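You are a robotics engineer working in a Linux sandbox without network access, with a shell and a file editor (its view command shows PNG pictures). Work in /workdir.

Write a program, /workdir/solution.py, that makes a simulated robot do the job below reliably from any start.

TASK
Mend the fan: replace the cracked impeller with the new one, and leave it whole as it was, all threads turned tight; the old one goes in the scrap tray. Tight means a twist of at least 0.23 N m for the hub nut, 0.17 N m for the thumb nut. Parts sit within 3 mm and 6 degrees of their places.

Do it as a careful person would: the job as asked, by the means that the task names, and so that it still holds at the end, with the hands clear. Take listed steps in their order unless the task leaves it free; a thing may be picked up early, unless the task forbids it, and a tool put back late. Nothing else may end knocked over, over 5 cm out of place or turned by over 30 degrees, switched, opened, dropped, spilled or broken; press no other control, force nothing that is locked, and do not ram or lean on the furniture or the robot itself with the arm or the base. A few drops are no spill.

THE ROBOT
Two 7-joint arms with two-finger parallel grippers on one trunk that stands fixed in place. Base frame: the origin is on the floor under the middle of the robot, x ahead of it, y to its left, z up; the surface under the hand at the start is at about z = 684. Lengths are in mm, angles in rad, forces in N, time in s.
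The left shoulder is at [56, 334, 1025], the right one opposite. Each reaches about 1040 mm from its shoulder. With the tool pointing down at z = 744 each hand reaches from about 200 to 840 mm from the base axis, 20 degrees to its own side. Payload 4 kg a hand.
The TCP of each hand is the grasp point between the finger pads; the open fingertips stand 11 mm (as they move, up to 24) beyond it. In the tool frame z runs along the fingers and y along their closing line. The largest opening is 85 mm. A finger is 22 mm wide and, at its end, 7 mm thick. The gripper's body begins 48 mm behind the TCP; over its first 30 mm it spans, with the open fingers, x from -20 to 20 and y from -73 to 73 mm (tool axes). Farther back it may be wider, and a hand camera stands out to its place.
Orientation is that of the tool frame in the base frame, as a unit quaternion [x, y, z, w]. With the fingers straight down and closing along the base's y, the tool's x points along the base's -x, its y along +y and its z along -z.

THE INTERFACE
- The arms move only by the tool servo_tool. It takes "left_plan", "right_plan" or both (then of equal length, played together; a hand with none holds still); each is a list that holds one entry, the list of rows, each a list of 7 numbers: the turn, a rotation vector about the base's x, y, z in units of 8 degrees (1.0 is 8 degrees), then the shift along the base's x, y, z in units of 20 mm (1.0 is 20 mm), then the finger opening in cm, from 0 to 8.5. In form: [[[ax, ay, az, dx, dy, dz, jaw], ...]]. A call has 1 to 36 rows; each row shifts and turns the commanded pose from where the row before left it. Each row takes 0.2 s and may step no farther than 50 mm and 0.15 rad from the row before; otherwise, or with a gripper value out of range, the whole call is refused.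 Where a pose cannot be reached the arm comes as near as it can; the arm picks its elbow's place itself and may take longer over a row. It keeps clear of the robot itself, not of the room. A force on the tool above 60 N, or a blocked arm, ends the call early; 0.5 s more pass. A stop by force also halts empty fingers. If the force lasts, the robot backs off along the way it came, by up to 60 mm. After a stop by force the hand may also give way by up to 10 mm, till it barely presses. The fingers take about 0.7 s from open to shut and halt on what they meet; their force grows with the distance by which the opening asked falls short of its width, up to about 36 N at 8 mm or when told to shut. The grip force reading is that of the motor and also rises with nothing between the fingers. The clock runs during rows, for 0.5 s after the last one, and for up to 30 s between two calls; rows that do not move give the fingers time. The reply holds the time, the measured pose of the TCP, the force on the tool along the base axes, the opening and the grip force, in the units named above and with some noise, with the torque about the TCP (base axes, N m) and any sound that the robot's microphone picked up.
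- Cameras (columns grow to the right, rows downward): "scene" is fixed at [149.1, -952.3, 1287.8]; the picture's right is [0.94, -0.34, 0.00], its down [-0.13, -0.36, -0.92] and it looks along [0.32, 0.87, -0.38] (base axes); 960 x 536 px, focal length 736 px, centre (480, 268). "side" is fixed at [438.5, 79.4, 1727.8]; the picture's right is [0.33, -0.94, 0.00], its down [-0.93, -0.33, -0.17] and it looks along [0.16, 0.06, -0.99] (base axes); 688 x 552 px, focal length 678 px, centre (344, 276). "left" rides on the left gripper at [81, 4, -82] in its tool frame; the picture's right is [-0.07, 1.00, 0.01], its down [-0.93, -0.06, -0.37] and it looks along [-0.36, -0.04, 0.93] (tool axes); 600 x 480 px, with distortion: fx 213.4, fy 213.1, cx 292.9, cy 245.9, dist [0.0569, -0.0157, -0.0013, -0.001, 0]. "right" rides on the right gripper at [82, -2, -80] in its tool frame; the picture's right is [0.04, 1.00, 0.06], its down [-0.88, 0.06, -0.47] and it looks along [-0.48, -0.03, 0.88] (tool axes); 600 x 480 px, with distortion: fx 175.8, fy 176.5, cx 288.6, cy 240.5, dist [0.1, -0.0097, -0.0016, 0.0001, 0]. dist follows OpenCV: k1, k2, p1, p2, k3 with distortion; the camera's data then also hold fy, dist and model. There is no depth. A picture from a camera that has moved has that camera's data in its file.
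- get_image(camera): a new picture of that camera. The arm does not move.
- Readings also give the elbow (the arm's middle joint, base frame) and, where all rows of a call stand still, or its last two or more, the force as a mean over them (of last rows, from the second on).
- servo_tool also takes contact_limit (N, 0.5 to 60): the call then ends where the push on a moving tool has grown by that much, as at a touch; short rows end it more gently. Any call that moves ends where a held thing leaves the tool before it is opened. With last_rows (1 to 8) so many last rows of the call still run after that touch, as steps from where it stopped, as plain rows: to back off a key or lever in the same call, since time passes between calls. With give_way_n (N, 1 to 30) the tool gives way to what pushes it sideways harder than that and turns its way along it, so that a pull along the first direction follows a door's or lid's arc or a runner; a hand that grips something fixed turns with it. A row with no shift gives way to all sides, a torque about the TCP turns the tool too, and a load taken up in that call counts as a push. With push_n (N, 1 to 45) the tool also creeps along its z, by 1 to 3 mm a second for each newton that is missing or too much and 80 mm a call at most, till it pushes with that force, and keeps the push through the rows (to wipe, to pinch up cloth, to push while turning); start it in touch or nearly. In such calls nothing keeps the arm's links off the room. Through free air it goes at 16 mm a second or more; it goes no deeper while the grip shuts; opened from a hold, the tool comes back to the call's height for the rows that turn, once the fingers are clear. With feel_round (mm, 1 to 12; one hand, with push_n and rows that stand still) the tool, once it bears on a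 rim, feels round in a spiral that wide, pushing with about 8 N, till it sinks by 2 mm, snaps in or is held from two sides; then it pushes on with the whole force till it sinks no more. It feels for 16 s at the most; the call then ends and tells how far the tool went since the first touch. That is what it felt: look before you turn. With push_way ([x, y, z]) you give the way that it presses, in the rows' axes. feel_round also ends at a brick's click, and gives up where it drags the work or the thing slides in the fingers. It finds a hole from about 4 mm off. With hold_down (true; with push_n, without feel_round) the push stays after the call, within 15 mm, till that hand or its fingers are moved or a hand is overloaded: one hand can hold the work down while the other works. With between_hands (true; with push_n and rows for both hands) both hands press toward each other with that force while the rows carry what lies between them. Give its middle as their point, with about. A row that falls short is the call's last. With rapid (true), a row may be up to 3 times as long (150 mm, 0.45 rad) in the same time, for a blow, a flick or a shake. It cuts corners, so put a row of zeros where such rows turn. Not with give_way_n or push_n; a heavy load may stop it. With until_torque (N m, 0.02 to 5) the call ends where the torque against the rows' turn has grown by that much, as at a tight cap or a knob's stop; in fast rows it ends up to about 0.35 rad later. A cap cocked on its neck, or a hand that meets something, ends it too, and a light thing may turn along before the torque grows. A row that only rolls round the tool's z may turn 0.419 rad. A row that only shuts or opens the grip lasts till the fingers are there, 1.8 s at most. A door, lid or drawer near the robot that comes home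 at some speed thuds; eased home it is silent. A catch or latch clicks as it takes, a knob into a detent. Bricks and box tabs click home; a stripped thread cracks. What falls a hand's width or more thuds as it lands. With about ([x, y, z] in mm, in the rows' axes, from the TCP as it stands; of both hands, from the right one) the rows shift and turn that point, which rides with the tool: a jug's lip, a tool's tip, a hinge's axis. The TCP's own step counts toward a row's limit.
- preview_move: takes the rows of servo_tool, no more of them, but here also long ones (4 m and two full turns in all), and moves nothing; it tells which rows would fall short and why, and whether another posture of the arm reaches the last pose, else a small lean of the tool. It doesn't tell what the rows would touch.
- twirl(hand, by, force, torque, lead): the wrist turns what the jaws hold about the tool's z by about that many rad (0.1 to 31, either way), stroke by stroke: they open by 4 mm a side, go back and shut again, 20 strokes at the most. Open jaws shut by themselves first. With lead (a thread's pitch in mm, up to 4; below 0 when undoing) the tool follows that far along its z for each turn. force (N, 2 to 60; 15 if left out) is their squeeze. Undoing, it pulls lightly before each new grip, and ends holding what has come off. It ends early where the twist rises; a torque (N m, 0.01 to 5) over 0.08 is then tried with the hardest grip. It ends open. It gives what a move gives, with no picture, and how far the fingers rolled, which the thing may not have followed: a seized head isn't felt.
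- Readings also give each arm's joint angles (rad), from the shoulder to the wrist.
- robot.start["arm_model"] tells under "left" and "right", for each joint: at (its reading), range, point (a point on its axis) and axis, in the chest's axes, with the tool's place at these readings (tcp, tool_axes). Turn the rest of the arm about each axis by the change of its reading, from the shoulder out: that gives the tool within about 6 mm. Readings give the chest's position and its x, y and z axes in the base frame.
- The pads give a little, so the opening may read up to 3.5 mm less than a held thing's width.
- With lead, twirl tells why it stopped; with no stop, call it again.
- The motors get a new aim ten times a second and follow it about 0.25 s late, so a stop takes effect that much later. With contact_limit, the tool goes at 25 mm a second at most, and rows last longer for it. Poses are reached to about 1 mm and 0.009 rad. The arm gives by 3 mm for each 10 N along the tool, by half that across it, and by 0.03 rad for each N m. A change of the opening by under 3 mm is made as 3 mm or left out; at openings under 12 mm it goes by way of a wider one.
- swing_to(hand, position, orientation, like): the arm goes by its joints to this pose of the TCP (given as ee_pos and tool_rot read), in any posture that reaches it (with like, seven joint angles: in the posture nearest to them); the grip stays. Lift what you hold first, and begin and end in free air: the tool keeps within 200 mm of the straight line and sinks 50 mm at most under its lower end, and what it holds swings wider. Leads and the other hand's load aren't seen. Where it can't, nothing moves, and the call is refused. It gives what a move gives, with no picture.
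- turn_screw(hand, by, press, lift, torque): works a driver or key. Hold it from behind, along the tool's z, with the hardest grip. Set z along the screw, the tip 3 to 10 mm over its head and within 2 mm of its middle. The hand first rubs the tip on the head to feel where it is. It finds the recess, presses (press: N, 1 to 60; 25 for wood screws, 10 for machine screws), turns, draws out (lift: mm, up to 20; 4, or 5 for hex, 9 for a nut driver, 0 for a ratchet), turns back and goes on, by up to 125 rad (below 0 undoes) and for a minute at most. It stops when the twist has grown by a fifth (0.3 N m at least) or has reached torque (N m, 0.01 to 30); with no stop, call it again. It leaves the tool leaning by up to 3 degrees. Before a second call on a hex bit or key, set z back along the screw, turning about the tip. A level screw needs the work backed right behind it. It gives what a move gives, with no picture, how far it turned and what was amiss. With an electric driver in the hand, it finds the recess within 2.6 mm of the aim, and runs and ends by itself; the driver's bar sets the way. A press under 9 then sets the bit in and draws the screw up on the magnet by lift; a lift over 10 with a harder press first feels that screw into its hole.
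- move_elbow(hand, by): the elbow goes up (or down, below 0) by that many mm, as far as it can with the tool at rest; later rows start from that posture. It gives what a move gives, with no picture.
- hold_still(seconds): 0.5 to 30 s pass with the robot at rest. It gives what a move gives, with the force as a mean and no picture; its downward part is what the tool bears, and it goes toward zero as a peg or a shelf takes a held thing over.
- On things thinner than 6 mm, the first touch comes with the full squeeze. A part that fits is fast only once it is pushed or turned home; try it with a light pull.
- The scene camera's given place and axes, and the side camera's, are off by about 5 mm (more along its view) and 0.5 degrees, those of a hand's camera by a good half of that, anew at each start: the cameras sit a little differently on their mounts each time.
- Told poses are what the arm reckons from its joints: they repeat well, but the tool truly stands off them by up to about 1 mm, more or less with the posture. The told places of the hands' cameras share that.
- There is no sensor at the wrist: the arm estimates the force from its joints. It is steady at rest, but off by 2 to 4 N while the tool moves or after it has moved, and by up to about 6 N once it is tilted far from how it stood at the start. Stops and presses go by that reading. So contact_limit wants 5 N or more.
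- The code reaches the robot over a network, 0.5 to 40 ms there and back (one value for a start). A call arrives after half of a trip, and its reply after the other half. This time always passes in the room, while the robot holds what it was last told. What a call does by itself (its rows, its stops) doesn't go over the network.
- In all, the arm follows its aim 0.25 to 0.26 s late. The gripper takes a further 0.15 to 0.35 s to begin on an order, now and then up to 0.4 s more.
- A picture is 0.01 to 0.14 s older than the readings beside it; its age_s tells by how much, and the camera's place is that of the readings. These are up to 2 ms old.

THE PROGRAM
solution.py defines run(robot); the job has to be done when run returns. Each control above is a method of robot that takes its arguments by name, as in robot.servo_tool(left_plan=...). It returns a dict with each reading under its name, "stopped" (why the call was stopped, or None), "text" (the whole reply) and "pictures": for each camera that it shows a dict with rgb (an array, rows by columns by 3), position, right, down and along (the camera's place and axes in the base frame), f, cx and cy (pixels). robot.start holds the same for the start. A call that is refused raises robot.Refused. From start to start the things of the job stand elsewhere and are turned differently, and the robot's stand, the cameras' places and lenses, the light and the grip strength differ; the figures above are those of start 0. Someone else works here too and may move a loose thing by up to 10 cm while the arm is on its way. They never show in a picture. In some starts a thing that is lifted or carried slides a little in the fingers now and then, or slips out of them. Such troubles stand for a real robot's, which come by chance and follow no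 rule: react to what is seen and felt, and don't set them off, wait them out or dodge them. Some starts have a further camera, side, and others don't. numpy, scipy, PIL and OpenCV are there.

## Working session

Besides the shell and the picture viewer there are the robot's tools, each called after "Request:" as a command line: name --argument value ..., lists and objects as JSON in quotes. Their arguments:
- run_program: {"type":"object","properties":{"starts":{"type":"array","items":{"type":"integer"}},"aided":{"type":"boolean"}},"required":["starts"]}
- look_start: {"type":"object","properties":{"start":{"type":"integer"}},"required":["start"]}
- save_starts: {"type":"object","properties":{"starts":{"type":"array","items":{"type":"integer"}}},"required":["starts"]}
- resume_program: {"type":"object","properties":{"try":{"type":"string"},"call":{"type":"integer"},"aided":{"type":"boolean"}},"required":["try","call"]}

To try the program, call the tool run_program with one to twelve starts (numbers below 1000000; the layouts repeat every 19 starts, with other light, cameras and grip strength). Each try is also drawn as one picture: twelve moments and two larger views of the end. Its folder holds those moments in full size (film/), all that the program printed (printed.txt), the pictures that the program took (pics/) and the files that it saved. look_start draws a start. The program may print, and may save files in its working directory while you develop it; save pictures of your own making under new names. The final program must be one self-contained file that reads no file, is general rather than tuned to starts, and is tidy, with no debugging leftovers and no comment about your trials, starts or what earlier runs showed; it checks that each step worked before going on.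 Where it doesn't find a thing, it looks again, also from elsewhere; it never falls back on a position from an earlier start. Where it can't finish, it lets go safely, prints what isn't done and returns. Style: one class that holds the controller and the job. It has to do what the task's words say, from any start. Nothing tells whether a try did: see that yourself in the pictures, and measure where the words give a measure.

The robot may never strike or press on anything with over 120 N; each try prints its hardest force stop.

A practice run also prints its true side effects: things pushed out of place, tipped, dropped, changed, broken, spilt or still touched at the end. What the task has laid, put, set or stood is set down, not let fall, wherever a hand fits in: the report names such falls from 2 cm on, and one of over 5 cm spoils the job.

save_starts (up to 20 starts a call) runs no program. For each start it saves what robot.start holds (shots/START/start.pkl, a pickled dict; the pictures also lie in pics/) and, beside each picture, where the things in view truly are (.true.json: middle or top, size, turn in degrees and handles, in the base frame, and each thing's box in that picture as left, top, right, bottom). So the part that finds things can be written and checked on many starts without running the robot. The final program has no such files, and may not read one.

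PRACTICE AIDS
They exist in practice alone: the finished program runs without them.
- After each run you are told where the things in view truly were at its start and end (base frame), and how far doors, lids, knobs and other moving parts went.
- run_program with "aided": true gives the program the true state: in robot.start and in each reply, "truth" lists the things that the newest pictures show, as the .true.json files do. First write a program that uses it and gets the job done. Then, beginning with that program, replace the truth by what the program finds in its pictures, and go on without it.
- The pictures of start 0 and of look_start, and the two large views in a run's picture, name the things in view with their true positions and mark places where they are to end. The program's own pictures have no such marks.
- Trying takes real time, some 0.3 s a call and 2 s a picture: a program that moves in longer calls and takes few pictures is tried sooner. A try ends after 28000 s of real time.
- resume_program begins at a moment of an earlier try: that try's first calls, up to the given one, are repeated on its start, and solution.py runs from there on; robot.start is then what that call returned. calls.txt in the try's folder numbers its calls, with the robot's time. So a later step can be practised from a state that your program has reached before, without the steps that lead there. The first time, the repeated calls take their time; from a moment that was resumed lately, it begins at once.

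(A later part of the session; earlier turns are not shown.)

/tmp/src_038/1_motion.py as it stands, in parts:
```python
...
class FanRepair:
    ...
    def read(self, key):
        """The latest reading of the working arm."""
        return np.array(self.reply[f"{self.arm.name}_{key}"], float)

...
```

Request:
run_program --starts '[42,127,128,129,130,131,132,133,134,135,136,137]' --aided true

```text
start 42: the program ran to its end; ended at 1389 s after 680 calls; force stops 0; side effects: none; picture: runs/038_start42/film.png
truly, at the start (base frame, mm): new impeller middle [436.0, 120.0, 818.0], turned -145.0 degrees; finger guard middle [639.0, 3.0, 900.0], turned -84.0 degrees; hub nut middle [639.0, 3.0, 891.0], turned -84.0 degrees; thumb nut middle [631.0, 74.0, 891.0], turned -84.0 degrees; thumb nut middle [646.0, -68.0, 891.0], turned -84.0 degrees; front disc middle [639.0, 3.0, 908.0], turned -84.0 degrees; cracked impeller middle [640.0, 3.0, 867.0], turned -84.0 degrees; scrap tray top [684.0, -240.0, 808.0], turned -89.0 degrees; scrap tray middle [684.0, -240.0, 820.0], turned -89.0 degrees
truly, at the end (base frame, mm): new impeller middle [639.0, 2.0, 867.0], turned -135.0 degrees; finger guard middle [638.0, 4.0, 900.0], turned -84.0 degrees; hub nut middle [639.0, 3.0, 891.0], turned 158.0 degrees; thumb nut middle [631.0, 74.0, 891.0], turned 171.0 degrees; thumb nut middle [646.0, -68.0, 891.0], turned 139.0 degrees; front disc middle [639.0, 3.0, 908.0], turned -84.0 degrees; cracked impeller middle [682.0, -241.0, 822.0], turned 180.0 degrees; scrap tray top [685.0, -240.0, 808.0], turned -89.0 degrees
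Trouble when trying to fit the hub nut: the fingers missed the hub nut
The fan is mended.

start 127: the program ran to its end; ended at 1208 s after 604 calls; force stops 0; side effects: none; picture: runs/038_start127/film.png
truly, at the start (base frame, mm): new impeller middle [523.0, -357.0, 631.0], turned -128.0 degrees; finger guard middle [601.0, -1.0, 694.0], turned -91.0 degrees; hub nut middle [601.0, -1.0, 686.0], turned -91.0 degrees; thumb nut middle [603.0, 64.0, 687.0], turned -91.0 degrees; thumb nut middle [600.0, -67.0, 687.0], turned -91.0 degrees; front disc middle [601.0, -1.0, 699.0], turned -91.0 degrees; cracked impeller middle [602.0, -1.0, 669.0], turned -91.0 degrees; scrap tray top [541.0, 364.0, 623.0], turned -52.0 degrees; scrap tray middle [541.0, 364.0, 632.0], turned -52.0 degrees
truly, at the end (base frame, mm): new impeller middle [602.0, 0.0, 669.0], turned -40.0 degrees; finger guard middle [600.0, 0.0, 694.0], turned -91.0 degrees; hub nut middle [601.0, -1.0, 686.0], turned -117.0 degrees; thumb nut middle [600.0, -67.0, 687.0], turned -121.0 degrees; front disc middle [601.0, -1.0, 699.0], turned -91.0 degrees; cracked impeller middle [541.0, 365.0, 634.0], turned -56.0 degrees; scrap tray top [541.0, 364.0, 623.0], turned -52.0 degrees; scrap tray middle [541.0, 364.0, 632.0], turned -52.0 degrees
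The fan is mended.

start 128: the program ran to its end; ended at 1299 s after 628 calls; force stops 0; side effects: none; picture: runs/038_start128/film.png
truly, at the start (base frame, mm): new impeller middle [568.0, 248.0, 815.0], turned -24.0 degrees; finger guard middle [543.0, 88.0, 889.0], turned -84.0 degrees; hub nut middle [543.0, 88.0, 881.0], turned -84.0 degrees; thumb nut middle [536.0, 157.0, 881.0], turned -84.0 degrees; thumb nut middle [551.0, 19.0, 881.0], turned -84.0 degrees; front disc middle [543.0, 88.0, 896.0], turned -84.0 degrees; cracked impeller middle [544.0, 88.0, 859.0], turned -84.0 degrees; scrap tray top [678.0, -232.0, 806.0], turned -70.0 degrees
truly, at the end (base frame, mm): new impeller middle [544.0, 87.0, 859.0], turned -134.0 degrees; finger guard middle [542.0, 89.0, 889.0], turned -84.0 degrees; hub nut middle [543.0, 88.0, 881.0], turned 180.0 degrees; thumb nut middle [536.0, 157.0, 881.0], turned 149.0 degrees; thumb nut middle [551.0, 19.0, 881.0], turned 168.0 degrees; front disc middle [543.0, 88.0, 896.0], turned -84.0 degrees; cracked impeller middle [680.0, -230.0, 819.0], turned 177.0 degrees; scrap tray top [678.0, -232.0, 806.0], turned -70.0 degrees
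The fan is mended.

start 129: the program ran to its end; ended at 1184 s after 594 calls; force stops 0; side effects: none; picture: runs/038_start129/film.png
truly, at the start (base frame, mm): new impeller middle [627.0, -147.0, 666.0], turned 52.0 degrees; finger guard middle [589.0, 109.0, 733.0], turned -86.0 degrees; thumb nut middle [585.0, 175.0, 725.0], turned -86.0 degrees; thumb nut middle [594.0, 43.0, 725.0], turned -86.0 degrees; front disc middle [589.0, 109.0, 739.0], turned -86.0 degrees; cracked impeller middle [590.0, 109.0, 706.0], turned -86.0 degrees; scrap tray top [603.0, 328.0, 658.0], turned -114.0 degrees; scrap tray middle [603.0, 328.0, 667.0], turned -114.0 degrees
truly, at the end (base frame, mm): new impeller middle [589.0, 110.0, 706.0], turned 17.0 degrees; finger guard middle [588.0, 110.0, 733.0], turned -86.0 degrees; thumb nut middle [585.0, 175.0, 725.0], turned 132.0 degrees; front disc middle [589.0, 109.0, 739.0], turned -86.0 degrees; cracked impeller middle [606.0, 330.0, 669.0], turned -63.0 degrees; scrap tray top [603.0, 328.0, 658.0], turned -114.0 degrees; scrap tray middle [603.0, 328.0, 667.0], turned -114.0 degrees
The fan is mended.

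start 130: the program ran to its end; ended at 1221 s after 611 calls; force stops 0; side effects: none; picture: runs/038_start130/film.png
truly, at the start (base frame, mm): new impeller middle [577.0, 214.0, 702.0], turned 94.0 degrees; finger guard middle [614.0, 36.0, 766.0], turned -91.0 degrees; hub nut middle [614.0, 36.0, 759.0], turned -91.0 degrees; thumb nut middle [615.0, 99.0, 759.0], turned -91.0 degrees; thumb nut middle [614.0, -27.0, 759.0], turned -91.0 degrees; front disc middle [614.0, 36.0, 772.0], turned -91.0 degrees; cracked impeller middle [615.0, 36.0, 740.0], turned -91.0 degrees; scrap tray top [455.0, -137.0, 694.0], turned -73.0 degrees; scrap tray middle [455.0, -137.0, 703.0], turned -73.0 degrees; leaflet middle [836.0, -82.0, 803.0], turned -90.0 degrees
truly, at the end (base frame, mm): new impeller middle [614.0, 36.0, 740.0], turned 68.0 degrees; finger guard middle [613.0, 37.0, 766.0], turned -91.0 degrees; hub nut middle [614.0, 36.0, 759.0], turned -31.0 degrees; thumb nut middle [615.0, 99.0, 759.0], turned -62.0 degrees; thumb nut middle [614.0, -27.0, 759.0], turned -41.0 degrees; front disc middle [614.0, 36.0, 772.0], turned -91.0 degrees; cracked impeller middle [456.0, -137.0, 705.0], turned -112.0 degrees; scrap tray top [456.0, -138.0, 694.0], turned -73.0 degrees
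The fan is mended.

start 131: the program ran to its end; ended at 1257 s after 635 calls; force stops 0; side effects: none; picture: runs/038_start131/film.png
truly, at the start (base frame, mm): new impeller middle [526.0, 390.0, 752.0], turned -120.0 degrees; finger guard middle [570.0, 93.0, 820.0], turned -84.0 degrees; hub nut middle [570.0, 93.0, 812.0], turned -84.0 degrees; thumb nut middle [563.0, 160.0, 812.0], turned -84.0 degrees; thumb nut middle [577.0, 26.0, 812.0], turned -84.0 degrees; front disc middle [570.0, 93.0, 826.0], turned -84.0 degrees; cracked impeller middle [571.0, 93.0, 793.0], turned -84.0 degrees; scrap tray top [600.0, -147.0, 744.0], turned -127.0 degrees; scrap tray middle [600.0, -147.0, 754.0], turned -127.0 degrees
truly, at the end (base frame, mm): new impeller middle [571.0, 92.0, 793.0], turned -135.0 degrees; finger guard middle [569.0, 94.0, 820.0], turned -84.0 degrees; hub nut middle [570.0, 93.0, 812.0], turned 168.0 degrees; thumb nut middle [563.0, 160.0, 812.0], turned 155.0 degrees; thumb nut middle [577.0, 26.0, 812.0], turned -162.0 degrees; front disc middle [570.0, 93.0, 826.0], turned -84.0 degrees; cracked impeller middle [600.0, -147.0, 755.0], turned 97.0 degrees; scrap tray top [600.0, -147.0, 744.0], turned -127.0 degrees
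The fan is mended.

start 132: the program ran to its end; ended at 1084 s after 574 calls; force stops 0; side effects: none; picture: runs/038_start132/film.png
truly, at the start (base frame, mm): new impeller middle [505.0, 27.0, 668.0], turned -177.0 degrees; finger guard middle [459.0, -130.0, 733.0], turned -97.0 degrees; hub nut middle [459.0, -130.0, 725.0], turned -97.0 degrees; thumb nut middle [467.0, -64.0, 726.0], turned -97.0 degrees; thumb nut middle [451.0, -197.0, 726.0], turned -97.0 degrees; front disc middle [459.0, -130.0, 739.0], turned -97.0 degrees; cracked impeller middle [460.0, -130.0, 707.0], turned -97.0 degrees; scrap tray top [345.0, -426.0, 661.0], turned -40.0 degrees; scrap tray middle [345.0, -426.0, 670.0], turned -40.0 degrees
truly, at the end (base frame, mm): new impeller middle [459.0, -132.0, 707.0], turned 161.0 degrees; finger guard middle [458.0, -129.0, 733.0], turned -97.0 degrees; hub nut middle [459.0, -130.0, 725.0], turned -78.0 degrees; thumb nut middle [467.0, -64.0, 726.0], turned 113.0 degrees; thumb nut middle [451.0, -197.0, 726.0], turned 169.0 degrees; front disc middle [459.0, -130.0, 739.0], turned -97.0 degrees; cracked impeller middle [344.0, -428.0, 672.0], turned -142.0 degrees; scrap tray top [345.0, -426.0, 661.0], turned -40.0 degrees; scrap tray middle [345.0, -426.0, 670.0], turned -40.0 degrees
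The fan is mended.

start 133: the program ran to its end; ended at 1382 s after 713 calls; force stops 0; side effects: none; picture: runs/038_start133/film.png
truly, at the start (base frame, mm): new impeller middle [509.0, 305.0, 695.0], turned 135.0 degrees; finger guard middle [647.0, 120.0, 760.0], turned -87.0 degrees; hub nut middle [647.0, 120.0, 752.0], turned -87.0 degrees; thumb nut middle [643.0, 183.0, 753.0], turned -87.0 degrees; thumb nut middle [650.0, 56.0, 753.0], turned -87.0 degrees; front disc middle [647.0, 120.0, 766.0], turned -87.0 degrees; cracked impeller middle [648.0, 120.0, 734.0], turned -87.0 degrees; scrap tray top [656.0, -84.0, 687.0], turned -53.0 degrees; scrap tray middle [656.0, -84.0, 697.0], turned -53.0 degrees
truly, at the end (base frame, mm): new impeller middle [646.0, 120.0, 734.0], turned 67.0 degrees; finger guard middle [646.0, 121.0, 760.0], turned -87.0 degrees; hub nut middle [647.0, 120.0, 752.0], turned -149.0 degrees; thumb nut middle [643.0, 183.0, 753.0], turned -141.0 degrees; thumb nut middle [650.0, 56.0, 753.0], turned -159.0 degrees; front disc middle [647.0, 120.0, 766.0], turned -87.0 degrees; cracked impeller middle [659.0, -82.0, 699.0], turned 175.0 degrees; scrap tray top [656.0, -84.0, 687.0], turned -53.0 degrees
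Trouble when trying to fit the front disc: the front disc did not go onto its seat
The fan is mended.

start 134: the program ran to its end; ended at 1313 s after 665 calls; force stops 0; side effects: none; picture: runs/038_start134/film.png
truly, at the start (base frame, mm): new impeller middle [369.0, -304.0, 660.0], turned -65.0 degrees; finger guard middle [518.0, 3.0, 724.0], turned -90.0 degrees; hub nut middle [518.0, 3.0, 717.0], turned -90.0 degrees; thumb nut middle [518.0, 67.0, 717.0], turned -90.0 degrees; thumb nut middle [518.0, -60.0, 717.0], turned -90.0 degrees; front disc middle [518.0, 3.0, 730.0], turned -90.0 degrees; cracked impeller middle [519.0, 3.0, 699.0], turned -90.0 degrees; scrap tray top [510.0, 270.0, 653.0], turned -107.0 degrees; scrap tray middle [510.0, 270.0, 662.0], turned -107.0 degrees; leaflet middle [811.0, 106.0, 763.0], turned -91.0 degrees
truly, at the end (base frame, mm): new impeller middle [516.0, 3.0, 699.0], turned 64.0 degrees; finger guard middle [517.0, 4.0, 724.0], turned -90.0 degrees; hub nut middle [518.0, 3.0, 717.0], turned -23.0 degrees; thumb nut middle [518.0, -60.0, 717.0], turned -38.0 degrees; front disc middle [518.0, 3.0, 730.0], turned -90.0 degrees; cracked impeller middle [511.0, 272.0, 664.0], turned -62.0 degrees; scrap tray top [510.0, 270.0, 653.0], turned -107.0 degrees; scrap tray middle [510.0, 270.0, 662.0], turned -107.0 degrees
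The fan is mended.

start 135: the program ran to its end; ended at 1354 s after 640 calls; force stops 0; side effects: none; picture: runs/038_start135/film.png
truly, at the start (base frame, mm): new impeller middle [421.0, -267.0, 839.0], turned 73.0 degrees; finger guard middle [537.0, 30.0, 914.0], turned -87.0 degrees; hub nut middle [537.0, 30.0, 905.0], turned -87.0 degrees; thumb nut middle [533.0, 103.0, 905.0], turned -87.0 degrees; thumb nut middle [540.0, -44.0, 905.0], turned -87.0 degrees; front disc middle [537.0, 30.0, 920.0], turned -87.0 degrees; cracked impeller middle [538.0, 30.0, 884.0], turned -87.0 degrees; scrap tray top [469.0, 262.0, 830.0], turned 131.0 degrees; scrap tray middle [469.0, 262.0, 841.0], turned 131.0 degrees
truly, at the end (base frame, mm): new impeller middle [536.0, 30.0, 884.0], turned 119.0 degrees; finger guard middle [536.0, 31.0, 914.0], turned -87.0 degrees; hub nut middle [537.0, 30.0, 905.0], turned 153.0 degrees; thumb nut middle [533.0, 103.0, 905.0], turned 118.0 degrees; thumb nut middle [540.0, -44.0, 905.0], turned 135.0 degrees; front disc middle [537.0, 30.0, 920.0], turned -87.0 degrees; cracked impeller middle [470.0, 261.0, 843.0], turned -65.0 degrees; scrap tray top [469.0, 262.0, 830.0], turned 131.0 degrees; scrap tray middle [469.0, 262.0, 841.0], turned 131.0 degrees
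The fan is mended.

start 136: the program ran to its end; ended at 1286 s after 654 calls; force stops 0; side effects: none; picture: runs/038_start136/film.png
truly, at the start (base frame, mm): new impeller middle [478.0, 146.0, 865.0], turned 162.0 degrees; finger guard middle [556.0, -147.0, 944.0], turned -96.0 degrees; thumb nut middle [564.0, -78.0, 935.0], turned -96.0 degrees; thumb nut middle [549.0, -217.0, 935.0], turned -96.0 degrees; front disc middle [556.0, -147.0, 950.0], turned -96.0 degrees; cracked impeller middle [557.0, -147.0, 912.0], turned -96.0 degrees; scrap tray top [506.0, -431.0, 855.0], turned -85.0 degrees; scrap tray middle [506.0, -431.0, 867.0], turned -85.0 degrees
truly, at the end (base frame, mm): new impeller middle [555.0, -147.0, 912.0], turned 113.0 degrees; finger guard middle [556.0, -146.0, 943.0], turned -96.0 degrees; thumb nut middle [564.0, -78.0, 935.0], turned 15.0 degrees; thumb nut middle [549.0, -217.0, 935.0], turned 14.0 degrees; front disc middle [556.0, -147.0, 950.0], turned -96.0 degrees; cracked impeller middle [509.0, -432.0, 869.0], turned -129.0 degrees; scrap tray top [506.0, -431.0, 855.0], turned -85.0 degrees; scrap tray middle [506.0, -431.0, 867.0], turned -85.0 degrees
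Trouble when trying to take the hub nut off: the right arm was stopped: stopped in row 10 (right hand): the held thing left the tool; the commanded pose is now the measured one
The fan is mended.

start 137: the program ran to its end; ended at 1030 s after 547 calls; force stops 0; side effects: none; picture: runs/038_start137/film.png
truly, at the start (base frame, mm): new impeller middle [436.0, 120.0, 818.0], turned -145.0 degrees; finger guard middle [639.0, 3.0, 900.0], turned -84.0 degrees; thumb nut middle [631.0, 74.0, 891.0], turned -84.0 degrees; thumb nut middle [646.0, -68.0, 891.0], turned -84.0 degrees; front disc middle [639.0, 3.0, 908.0], turned -84.0 degrees; cracked impeller middle [640.0, 3.0, 867.0], turned -84.0 degrees; scrap tray top [684.0, -240.0, 808.0], turned -89.0 degrees
truly, at the end (base frame, mm): new impeller middle [639.0, 2.0, 867.0], turned -135.0 degrees; finger guard middle [638.0, 2.0, 900.0], turned -84.0 degrees; hub nut middle [639.0, 3.0, 891.0], turned 146.0 degrees; thumb nut middle [472.0, 207.0, 812.0], turned 99.0 degrees; thumb nut middle [494.0, -271.0, 812.0], turned 115.0 degrees; front disc middle [636.0, 229.0, 850.0], turned -65.0 degrees; cracked impeller middle [683.0, -229.0, 822.0], turned -178.0 degrees; scrap tray top [684.0, -239.0, 808.0], turned -89.0 degrees
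Trouble when trying to fit the thumb nut: the fingers missed the thumb nut
Trouble when trying to fit the thumb nut: the fingers landed on top of the thumb nut
Trouble when trying to fit the thumb nut: the fingers landed on top of the thumb nut
Trouble when trying to fit the thumb nut: the fingers landed on top of the thumb nut
Trouble when trying to fit the thumb nut: the fingers landed on top of the thumb nut
Not done: fit the thumb nut; fit the thumb nut; fit the front disc
```

```bash
cd /workdir && n=$(grep -n "> check_ears" runs/038_start137/log.txt | cut -d: -f1); sed -n "$n,+110p" runs/038_start137/log.txt | cut -c1-190; grep -h -A6 "> check_ears" runs/038_*/log.txt | grep CMP | cut -c1-120
```

```text
> check_ears [guard]  #431
      #432 885s l servo [639.2   2.5 961. ] yaw 149.7 F [-0.2 -2.1 -1.1] Mz -0.13 w 36.8 0.1 j7 0.232 j5 -0.709  
      #433 886s l servo [571.9  45.1 997.7] yaw 150.2 F [ 0.3 -1.7  0.7] Mz 0.01 w 36.8 0.0 j7 0.379 j5 -0.62  
      #434 888s l servo [572.2  45.  996.8] yaw 150.3 F [ 0.3 -1.2 -0.7] Mz 0.06 w 85.3 0.0 j7 0.374 j5 -0.618  
      #435 PIC
  CMP guard [638.9   2.2 878.5] err [0.9 0.2 0.5] yaw -84.2 -84.0 tilt 0
> screw_on [thumb nut]  #435
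> start_thread [thumb nut]  #435
      #436 892s l servo [ 340.8  470.1 1103.8] yaw -153.4 F [ 0.7 -1.6 -1.4] Mz 0.07 w 85.3 0.1 j7 0.187 j5 -0.101  
> pick [thumb nut]  #436
> locate [thumb nut]  #436
> look_round [[ 552.1 -191.4  803.5]]  #436
      #437 895s r servo [ 512.  -201.2  999.7] yaw -164.4 F [ 0.2 -0.8  0.6] Mz 0.04 w 85.3 0.0 j7 0.574 j5 -0.637  
      #438 896s r servo [ 512.  -201.2  998.7] yaw -164.4 F [ 0.1 -0.5  1.2] Mz 0.08 w 85.3 0.1 j7 0.574 j5 -0.637  
      #439 PIC
  vote white [539.9 132.6 803.5] 0.00
  vote white [430.4  23.1 803.5] 0.00
  vote brass [ 553.6 -186.9  803.5] 0.57
  vote brass [ 657.1 -219.9  803.5] 0.72
  vote brass [446.7 181.5 803.5] 0.00
  vote brass [349.2 190.5 803.5] 0.00
< look_round view
> pinpoint [thumb nut,[ 552.1 -191.4  803.5]]  #439
      #440 898s r servo [ 469.4 -213.   876.2] yaw -164.4 F [-0.7 -0.4  1.2] Mz -0.03 w 85.3 0.1 j7 0.754 j5 -0.784  
      #441 899s r servo [ 469.4 -212.9  876.3] yaw -164.4 F [-0.7 -0.3  1.1] Mz -0.05 w 85.3 0.1 j7 0.754 j5 -0.784  
      #442 PIC
  vote brass [ 552.1 -191.4  803.5] 0.99
< pinpoint True
  CMP thumb nut [ 551.9 -191.7  803.5] err [-0.1 -0.7  0.5] yaw 146.2 115.0 tilt 0
      #443 900s r servo [ 552.7 -191.5  874.6] yaw -164.4 F [-0.4 -0.6  0.3] Mz 0.02 w 34.5 0.0 j7 0.658 j5 -0.82  
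      #444 902s r servo [ 553.1 -192.1  849. ] yaw -164.4 F [ 0.6 -0.4  0.9] Mz 0.08 w 34.5 0.1 j7 0.679 j5 -0.85 {'contact_limit': 20} 
      #445 903s r servo [ 553.3 -192.1  849. ] yaw -164.4 F [ 0.5 -0.4  0.9] Mz 0.06 w 34.5 0.1 j7 0.679 j5 -0.85  
      #446 904s r servo [ 552.2 -191.3  848.8] yaw -164.4 F [ 0.7 -0.4  1. ] Mz -0.02 w 34.5 0.0 j7 0.677 j5 -0.848  
      #447 905s r servo [ 552.3 -191.2  848.9] yaw -164.4 F [ 0.8 -0.4  1. ] Mz -0.01 w 34.5 0.1 j7 0.677 j5 -0.848  
      #448 906s r servo [ 551.8 -191.8  849. ] yaw -164.3 F [ 0.6 -0.2  0.5] Mz 0.03 w 34.5 0.1 j7 0.672 j5 -0.843  
      #449 908s r servo [ 552.  -192.1  829.6] yaw -164.4 F [ 0.2 -0.5  2.2] Mz -0.03 w 34.5 0.1 j7 0.691 j5 -0.873 {'contact_limit': 6.0} 
      #450 910s r servo [ 551.7 -191.5  830.5] yaw -163.8 F [ 0.3 -0.2  1. ] Mz -0.03 w 0.0 57.0 j7 0.7 j5 -0.873  
!! pick RuntimeError('the fingers missed the thumb nut')
!! start_thread RuntimeError('the fingers missed the thumb nut')
!! screw_on RuntimeError('the fingers missed the thumb nut')
> recover [False]  #450
      #451 910s r servo [ 551.7 -191.5  830.4] yaw -163.8 F [ 0.3 -0.2  1. ] Mz -0.03 w 0.0 57.5 j7 0.7 j5 -0.873  
      #452 912s r servo [ 551.7 -191.5  830.5] yaw -163.8 F [ 0.3 -0.2  1.1] Mz -0.03 w 6.1 0.0 j7 0.7 j5 -0.873  
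      #453 913s r servo [ 551.3 -192.   866.4] yaw -163.8 F [-0.5 -0.7 -0.6] Mz -0.14 w 6.1 0.0 j7 0.661 j5 -0.813  
      #454 914s r servo [ 551.3 -192.1  865.9] yaw -163.8 F [-0.5 -0.7 -0.5] Mz -0.13 w 6.1 0.0 j7 0.661 j5 -0.813  
      #455 915s r servo [ 551.2 -191.9 1038.4] yaw -164.4 F [-0.2 -1.   0.5] Mz 0.1 w 6.1 0.0 j7 0.508 j5 -0.654  
      #456 920s r swing [ 429.8 -269.7 1078.5] yaw -179.8 F [1. 0. 1.] Mz -0.11 w 6.1 0.1 j7 -0.241 j5 0.08 {'position': [430.0, -270.0, 1078.5370621035954]} 
> screw_on [thumb nut]  #456
> start_thread [thumb nut]  #456
> pick [thumb nut]  #456
> locate [thumb nut]  #456
> look_round [[ 551.9 -191.7  803.5]]  #456
      #457 922s r servo [ 511.3 -201.   998.5] yaw -164.7 F [-0.3 -0.2  1.3] Mz -0.19 w 6.1 0.1 j7 -0.223 j5 0.244  
      #458 924s r servo [ 510.8 -201.   998.8] yaw -164.7 F [-0.2 -0.4  1.1] Mz -0.2 w 85.3 0.1 j7 -0.223 j5 0.244  
      #459 PIC
  vote white [539.9 132.6 803.5] 0.00
  vote white [430.4  23.1 803.5] 0.00
  vote brass [ 544.4 -203.7  803.5] 0.01
  vote brass [ 656.9 -218.7  803.5] 0.73
  vote brass [446.7 181.5 803.5] 0.00
  vote brass [352.2 190.5 803.5] 0.00
< look_round view
> pinpoint [thumb nut,[ 551.9 -191.7  803.5]]  #459
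      #460 926s r servo [ 468.1 -212.6  876.3] yaw -164.7 F [ 0.8 -0.2  0.8] Mz 0.0 w 85.3 0.0 j7 -0.302 j5 0.309  
      #461 927s r servo [ 468.4 -212.5  876.7] yaw -164.7 F [ 1.  -0.2  0.7] Mz 0.03 w 85.3 0.1 j7 -0.302 j5 0.309  
      #462 PIC
  vote brass [ 529.4 -199.2  803.5] 0.01
< pinpoint False
  CMP thumb nut [ 551.9 -191.7  803.5] err [57.9 79.3  0.5] yaw 146.2 115.0 tilt 0
> look_round [[ 551.9 -191.7  803.5]]  #462
      #463 928s r servo [ 511.  -200.6  999.1] yaw -164.7 F [ 0.  -0.8  0.2] Mz 0.05 w 85.3 0.0 j7 -0.222 j5 0.243  
      #464 929s r servo [ 510.9 -200.8  998.9] yaw -164.7 F [-0.2 -0.9  0.3] Mz 0.06 w 85.3 0.0 j7 -0.222 j5 0.243  
      #465 PIC
  vote white [539.9 132.6 803.5] 0.00
  vote white [430.4  23.1 803.5] 0.00
  vote brass [ 542.9 -199.2  803.5] 0.01
  vote brass [ 656.9 -218.7  803.5] 0.74
  vote brass [446.7 181.5 803.5] 0.00
  vote brass [352.2 232.5 803.5] 0.00
< look_round view
  vote brass [ 656.9 -218.7  803.5] 0.74
> pinpoint [thumb nut,[ 656.9 -218.7  803.5]]  #465
      #466 931s r servo [ 571.7 -232.9  875.9] yaw -169.6 F [ 0.5  0.5 -0.4] Mz -0.02 w 85.3 0.0 j7 -0.255 j5 0.316  
      #467 932s r servo [ 571.6 -232.9  876.3] yaw -169.6 F [ 0.6  0.5 -0.2] Mz 0.0 w 85.3 0.1 j7 -0.255 j5 0.316  
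      #468 PIC
  vote brass [ 658.4 -218.7  803.5] 0.72
< pinpoint True
  CMP thumb nut [ 659.  -218.   803.5] err [165.   53.    0.5] yaw 146.2 115.0 tilt 0
      #469 933s r servo [ 659.2 -218.3  874.8] yaw -169.6 F [ 0.5 -0.3  0.6] Mz 0.01 w 34.5 0.1 j7 -0.202 j5 0.339  
      #470 935s r servo [ 661.  -219.1  858.7] yaw -169.8 F [-0.2 -2.4 14.7] Mz 0.18 w 34.8 2.1 j7 -0.218 j5 0.351 {'contact_limit': 20} 
      #471 936s r servo [ 661.  -219.2  858.6] yaw -169.8 F [-0.1 -2.5 14.5] Mz 0.14 w 34.8 2.1 j7 -0.22 j5 0.351  
      #472 937s r servo [ 660.9 -218.1  859.3] yaw -169.6 F [ 1.  -3.1 14.3] Mz 0.08 w 34.8 1.8 j7 -0.204 j5 0.342  
      #473 938s r servo [ 660.3 -216.7  859.4] yaw -169.4 F [ 2.2 -2.  13.9] Mz 0.08 w 34.8 1.7 j7 -0.206 j5 0.34  
      #474 939s r servo [ 660.2 -217.8  859.2] yaw -169.3 F [ 4.  -1.3 13.5] Mz 0.21 w 34.8 2.1 j7 -0.202 j5 0.34  
      #475 940s r servo [ 659.7 -217.7  859.3] yaw -169.3 F [ 3.5 -1.4 13.6] Mz 0.15 w 34.8 1.4 j7 -0.201 j5 0.339  
      #476 941s r servo [ 660.9 -219.4  859.4] yaw -169.4 F [ 0.6 -0.6  2.4] Mz -0.11 w 34.5 0.1 j7 -0.204 j5 0.342 {'contact_limit': 6.0} TOUCH
      #477 942s r servo [ 660.6 -219.3  859.4] yaw -169.6 F [ 0.5 -0.4  2.3] Mz -0.13 w 34.5 0.2 j7 -0.206 j5 0.342 {'contact_limit': 6.0} TOUCH
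!! pick RuntimeError('the fingers landed on top of the thumb nut')
!! start_thread RuntimeError('the fingers landed on top of the thumb nut')
!! screw_on RuntimeError('the fingers landed on top of the thumb nut')
> recover [False]  #477
      #478 943s r servo [ 662.2 -220.5  859.7] yaw -169.4 F [ 0.1 -0.1  1.1] Mz -0.14 w 34.5 0.2 j7 -0.197 j5 0.337  
      #479 944s r servo [ 662.2 -220.5  859.6] yaw -169.4 F [ 0.  -0.1  1. ] Mz -0.13 w 41.2 0.1 j7 -0.197 j5 0.337  
      #480 945s r servo [ 661.5 -220.9  894. ] yaw -169.4 F [ 0.   0.1 -0.1] Mz -0.1 w 41.2 0.0 j7 -0.182 j5 0.319  
      #481 946s r servo [ 661.7 -220.8  894.1] yaw -169.4 F [0.1 0.2 0. ] Mz -0.12 w 41.2 0.1 j7 -0.183 j5 0.321  
      #482 948s r servo [ 661.8 -220.4 1038.8] yaw -169.3 F [ 1.1 -0.4  0.9] Mz -0.07 w 41.2 0.0 j7 -0.117 j5 0.286  
      #483 951s r swing [ 430.1 -270.5 1078.4] yaw 179.9 F [ 0.5 -0.1  0.5] Mz -0.07 w 41.2 0.0 j7 -0.244 j5 0.08 {'position': [430.0, -270.0, 1078.5370621035954]} 
> screw_on [thumb nut]  #483
> start_thread [thumb nut]  #483
> pick [thumb nut]  #483
> locate [thumb nut]  #483
  CMP guard [601.4  -0.6 676.5] err [-0.6  0.4 -0.5] yaw -90.9 -91.0 tilt 0
  CMP guard [543.9  87.7 869.5] err [-0.1 -0.3  0.5] yaw -83.4 -84.0 tilt 0
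  CMP guard [590.2 108.9 713.3] err [ 0.2 -1.1 -1.7] yaw -86.1 -86.0 tilt 0
  CMP guard [615.1  35.6 748.6] err [ 0.1 -0.4 -0.4] yaw -90.5 -91.0 tilt 0
  CMP guard [570.7  92.2 802.2] err [-0.3  0.2  0.2] yaw -83.3 -84.0 tilt 0
  CMP guard [ 459.8 -130.7  715.7] err [-0.2 -0.7 -0.3] yaw -97.1 -97.0 tilt 0
  CMP guard [647.4 119.  742.7] err [ 1.4 -1.  -0.3] yaw -87.0 -87.0 tilt 0
  CMP guard [517.9   3.2 707.3] err [-0.1  0.2  0.3] yaw -90.5 -91.0 tilt 0
  CMP guard [537.4  30.4 894.5] err [0.4 0.4 0.5] yaw -86.8 -87.0 tilt 0
  CMP guard [ 557.3 -147.2  922.4] err [ 0.3 -0.2  0.4] yaw -96.6 -96.0 tilt 0
  CMP guard [638.9   2.2 878.5] err [0.9 0.2 0.5] yaw -84.2 -84.0 tilt 0
  CMP guard [638.9   3.4 877.8] err [-0.1  0.4 -0.2] yaw -84.0 -84.0 tilt 0
```

```bash
cd /workdir && python3 - <<'E'
import glob,re,collections,numpy as np
S=collections.defaultdict(list)
for r in sorted(glob.glob('runs/03[38]_*')+glob.glob('runs/026_*')):
    L=open(r+'/log.txt').read()
    for m in re.finditer(r'> pinpoint \[([a-z ]+),.*?vote \w+ \[.*?\] (\S+)\n.*?CMP .*? err \[\s*(\S+)\s+(\S+)',L,re.S):
        if np.hypot(float(m[3]),float(m[4]))<4: S[m[1]].append(float(m[2]))
for k,v in S.items(): print(k,len(v),np.sort(v)[:8],np.median(v))
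E
n=$(grep -n "held thing left" runs/038_start136/log.txt | head -1 | cut -d: -f1); sed -n "$((n-12)),+90p" runs/038_start136/log.txt | grep -v vote | cut -c1-170 | head -70
```

```text
thumb nut 144 [0.86 0.88 0.9  0.9  0.9  0.91 0.92 0.92] 0.98
scrap tray 35 [0.   0.   0.   0.   0.   0.33 0.57 0.59] 0.95
new impeller 25 [0.7  0.7  0.71 0.71 0.71 0.72 0.72 0.72] 0.73
hub nut 38 [0.09 0.22 0.97 0.97 0.97 0.97 0.97 0.98] 0.98
guard 39 [0.57 0.59 0.6  0.62 0.64 0.64 0.65 0.65] 0.7
front disc 39 [0.92 0.94 0.94 0.94 0.95 0.95 0.96 0.96] 0.97
      #220 480s r servo [ 557.  -146.9  959.1] yaw -4.9 F [ 2.  -1.2  0.5] Mz 0.03 w 35.6 0.1 j7 2.082 j5 0.876  
      #221 485s r servo [ 557.  -146.1  959.4] yaw 45.5 F [ 0.8 -0.4  0.8] Mz 0.04 w 35.6 0.0 j7 -2.028 j5 -0.913  
      #222 486s r servo [ 557.  -148.   958.8] yaw 45.5 F [1.5 0.5 0.7] Mz -0.02 w 35.6 0.0 j7 -2.026 j5 -0.908  
      #223 487s r servo [ 556.7 -147.7  958.8] yaw 45.6 F [1.6 0.1 0.9] Mz -0.08 w 35.6 0.0 j7 -2.032 j5 -0.902  
      #224 488s r servo [ 556.6 -147.6  958.9] yaw 45.6 F [1.5 0.2 1.3] Mz -0.09 w 24.1 55.0 j7 -2.032 j5 -0.902  
      #225 493s r servo [ 556.2 -147.3  962.6] yaw -5.0 F [0.9 0.5 1.7] Mz 0.06 w 24.1 54.6 j7 2.086 j5 0.873  
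          HELD hub nut [-0.7  0.3 -0.2] tilt 0 yaw -89.0
      #226 494s r servo [ 556.3 -147.5  968.9] yaw -5.2 F [ 2.2 -0.5  1.4] Mz 0.07 w 24.1 55.0 j7 2.091 j5 0.864 {'contact_limit': 12} 
          HELD hub nut [-0.8  0.5 -0.5] tilt 0 yaw -89.0
> set_down [[496.   48.  850.8]]  #226
      #227 495s r servo [ 555.7 -147.2  982.8] yaw -5.2 F [0.5 0.7 1.2] Mz 0.04 w 24.1 54.2 j7 2.103 j5 0.85  
          HELD hub nut [-0.2  0.2 -0.4] tilt 0 yaw -89.0
      #228 497s r servo [500.3  35.5 899.5] yaw -4.9 F [-1.   2.   1.2] Mz 0.07 w 0.0 44.2 j7 1.791 j5 0.916  stopped in row 10 (right hand): the held thing left the tool
          HELD hub nut [  0.2   5.5 -21.1] tilt 180 yaw -171.0
!! set_down RuntimeError('the right arm was stopped: stopped in row 10 (right hand): the held thing left the tool; the commanded pose is now the measured one')
!! take_off RuntimeError('the right arm was stopped: stopped in row 10 (right hand): the held thing left the tool; the commanded pose is now the measured one')
> recover [False]  #228
      #229 498s r servo [502.2  33.2 899.9] yaw -5.2 F [-0.2  0.7  1.7] Mz 0.06 w 0.0 44.1 j7 1.785 j5 0.922  
          HELD hub nut [ -1.7   7.8 -21.5] tilt 180 yaw -171.0
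      #230 499s r servo [502.2  33.1 899.9] yaw -5.2 F [-0.2  0.7  1.7] Mz 0.09 w 5.9 0.0 j7 1.785 j5 0.922  
      #231 501s r servo [502.3  33.5 935.5] yaw -5.2 F [0.7 0.2 0.2] Mz 0.1 w 5.9 0.0 j7 1.819 j5 0.887  
      #232 502s r servo [502.1  33.7 935.7] yaw -5.3 F [0.9 0.3 0.5] Mz 0.14 w 5.9 0.0 j7 1.822 j5 0.881  
      #233 504s r servo [ 503.1   33.6 1085.2] yaw -5.3 F [-0.1  0.3  1.4] Mz 0.05 w 5.9 0.1 j7 1.984 j5 0.84  
      #234 511s r swing [ 429.9 -270.1 1125.3] yaw -179.9 F [0.5 1.  1.1] Mz 0.01 w 5.9 0.1 j7 -0.257 j5 0.096 {'position': [430.0, -270.0, 1125.8370621035954]} 
> stand_up [hub nut]  #234
> locate [hub nut]  #234
> look_round [[502.7  33.2 850.8]]  #234
      #235 514s r servo [ 468.     9.6 1046.7] yaw -140.8 F [ 1.  -0.7  1.5] Mz -0.05 w 5.9 0.1 j7 -0.293 j5 0.412  
      #236 516s r servo [ 467.    10.7 1045.8] yaw -140.8 F [ 0.6 -0.5  0.8] Mz -0.04 w 85.1 0.1 j7 -0.297 j5 0.412  
      #237 PIC
< look_round view
> pinpoint [hub nut,[502.7  33.2 850.8]]  #237
      #238 518s r servo [435.1 -16.5 978.8] yaw -140.8 F [-0.2  0.3  1.7] Mz 0.06 w 85.1 0.1 j7 -0.342 j5 0.398  
      #239 519s r servo [435.2 -16.1 978.8] yaw -140.8 F [-0.1  0.4  1.8] Mz 0.07 w 85.1 0.0 j7 -0.342 j5 0.398  
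      #240 PIC
< pinpoint True
  CMP hub nut [501.7  41.1 850.8] err [ 0.7  0.1 -0.2] yaw -165.6 -171.0 tilt 180
> is_upright [hub nut]  #240
< is_upright False
> free_spot [hub nut,[right]]  #240
< free_spot [280.  160.  850.8]
> drag_out [hub nut,[280.  160.  850.8]]  #240
      #241 520s r servo [501.3  41.3 978.3] yaw -165.9 F [1.8 0.2 2.5] Mz 0.05 w 55.2 0.1 j7 -0.702 j5 0.401  
      #242 521s r servo [501.5  40.6 933.2] yaw -165.8 F [ 1.3 -0.5  1.8] Mz -0.08 w 55.2 0.1 j7 -0.719 j5 0.415  
      #243 523s r servo [501.7  40.9 903.6] yaw -165.8 F [0.7 0.3 1.6] Mz 0.02 w 55.2 0.1 j7 -0.733 j5 0.426 {'contact_limit': 20} 
      #244 526s r servo [501.4  40.5 877.2] yaw -165.8 F [0.8 0.4 1.1] Mz 0.04 w 55.2 0.1 j7 -0.744 j5 0.436 {'contact_limit': 6.0} 
      #245 527s r servo [501.4  40.5 878. ] yaw -165.8 F [ 1.  -0.1  1.1] Mz 0.02 w 24.1 55.1 j7 -0.744 j5 0.436  
      #246 529s r servo [501.9  40.3 890.3] yaw -165.8 F [ 0.4 -0.1  0.9] Mz -0.06 w 24.1 54.5 j7 -0.735 j5 0.428 {'contact_limit': 12} 
          HELD hub nut [-0.3  0.6 -0.1] tilt 180 yaw -171.0
> set_down [[280.  160.  850.8],4.288]  #246
      #247 530s r servo [501.7  40.8 892.6] yaw -165.8 F [ 0.4 -0.3  0.7] Mz -0.04 w 24.1 55.2 j7 -0.733 j5 0.426  
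          HELD hub nut [-0.1  0.1  0.6] tilt 180 yaw -171.0
      #248 531s r servo [502.   40.7 893. ] yaw -114.5 F [ 1.7 -0.1  1.8] Mz -0.05 w 24.1 54.4 j7 -0.157 j5 0.995  
          HELD hub nut [-0.2 -0.1  0.2] tilt 180 yaw -120.0
      #249 534s r servo [280.  159.3 912.4] yaw -114.6 F [ 2.1 -0.2  2. ] Mz 0.14 w 24.1 54.2 j7 -0.651 j5 0.918  
          HELD hub nut [-0.2 -0.7  0.8] tilt 180 yaw -120.0
      #250 534s r servo [279.  160.1 912.9] yaw -114.5 F [ 2.1 -0.3  2. ] Mz 0.13 w 24.1 54.5 j7 -0.651 j5 0.918  
          HELD hub nut [-0.2 -0.5  0.3] tilt 180 yaw -120.0
      #251 539s r servo [279.3 159.5 877.8] yaw -114.5 F [0.6 0.3 3.3] Mz 0.12 w 24.1 54.9 j7 -0.674 j5 0.944 {'contact_limit': 6.0} TOUCH
          HELD hub nut [-0.5  0.1  0.4] tilt 180 yaw -120.0
      #252 540s r servo [279.3 159.7 877.8] yaw -114.5 F [0.6 1.  3.1] Mz 0.11 w 24.1 54.7 j7 -0.674 j5 0.942 {'contact_limit': 6.0} TOUCH
          HELD hub nut [-0.5 -0.1  0.4] tilt 180 yaw -120.0
      #253 542s r servo [279.3 159.7 877.8] yaw -114.5 F [0.6 1.  2.8] Mz 0.12 w 35.6 0.1 j7 -0.674 j5 0.942  
      #254 543s r servo [279.5 159.4 897.8] yaw -114.5 F [1.5 0.7 1. ] Mz -0.01 w 35.6 0.1 j7 -0.653 j5 0.915  
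> locate [hub nut]  #254
> look_round [[279.5 160.1 850.8]]  #254
      #255 544s r servo [279.  159.3 931.2] yaw -114.5 F [-0.1  0.6  0.7] Mz -0.08 w 35.6 0.0 j7 -0.62 j5 0.873  
      #256 545s r servo [ 258.4  124.5 1045.5] yaw -114.6 F [1.6 1.2 0.4] Mz -0.09 w 35.6 0.1 j7 -0.583 j5 0.745  
      #257 547s r servo [ 258.3  124.3 1045.4] yaw -114.2 F [ 2.1 -0.2  1.2] Mz -0.05 w 85.1 0.0 j7 -0.576 j5 0.745  
      #258 PIC
```

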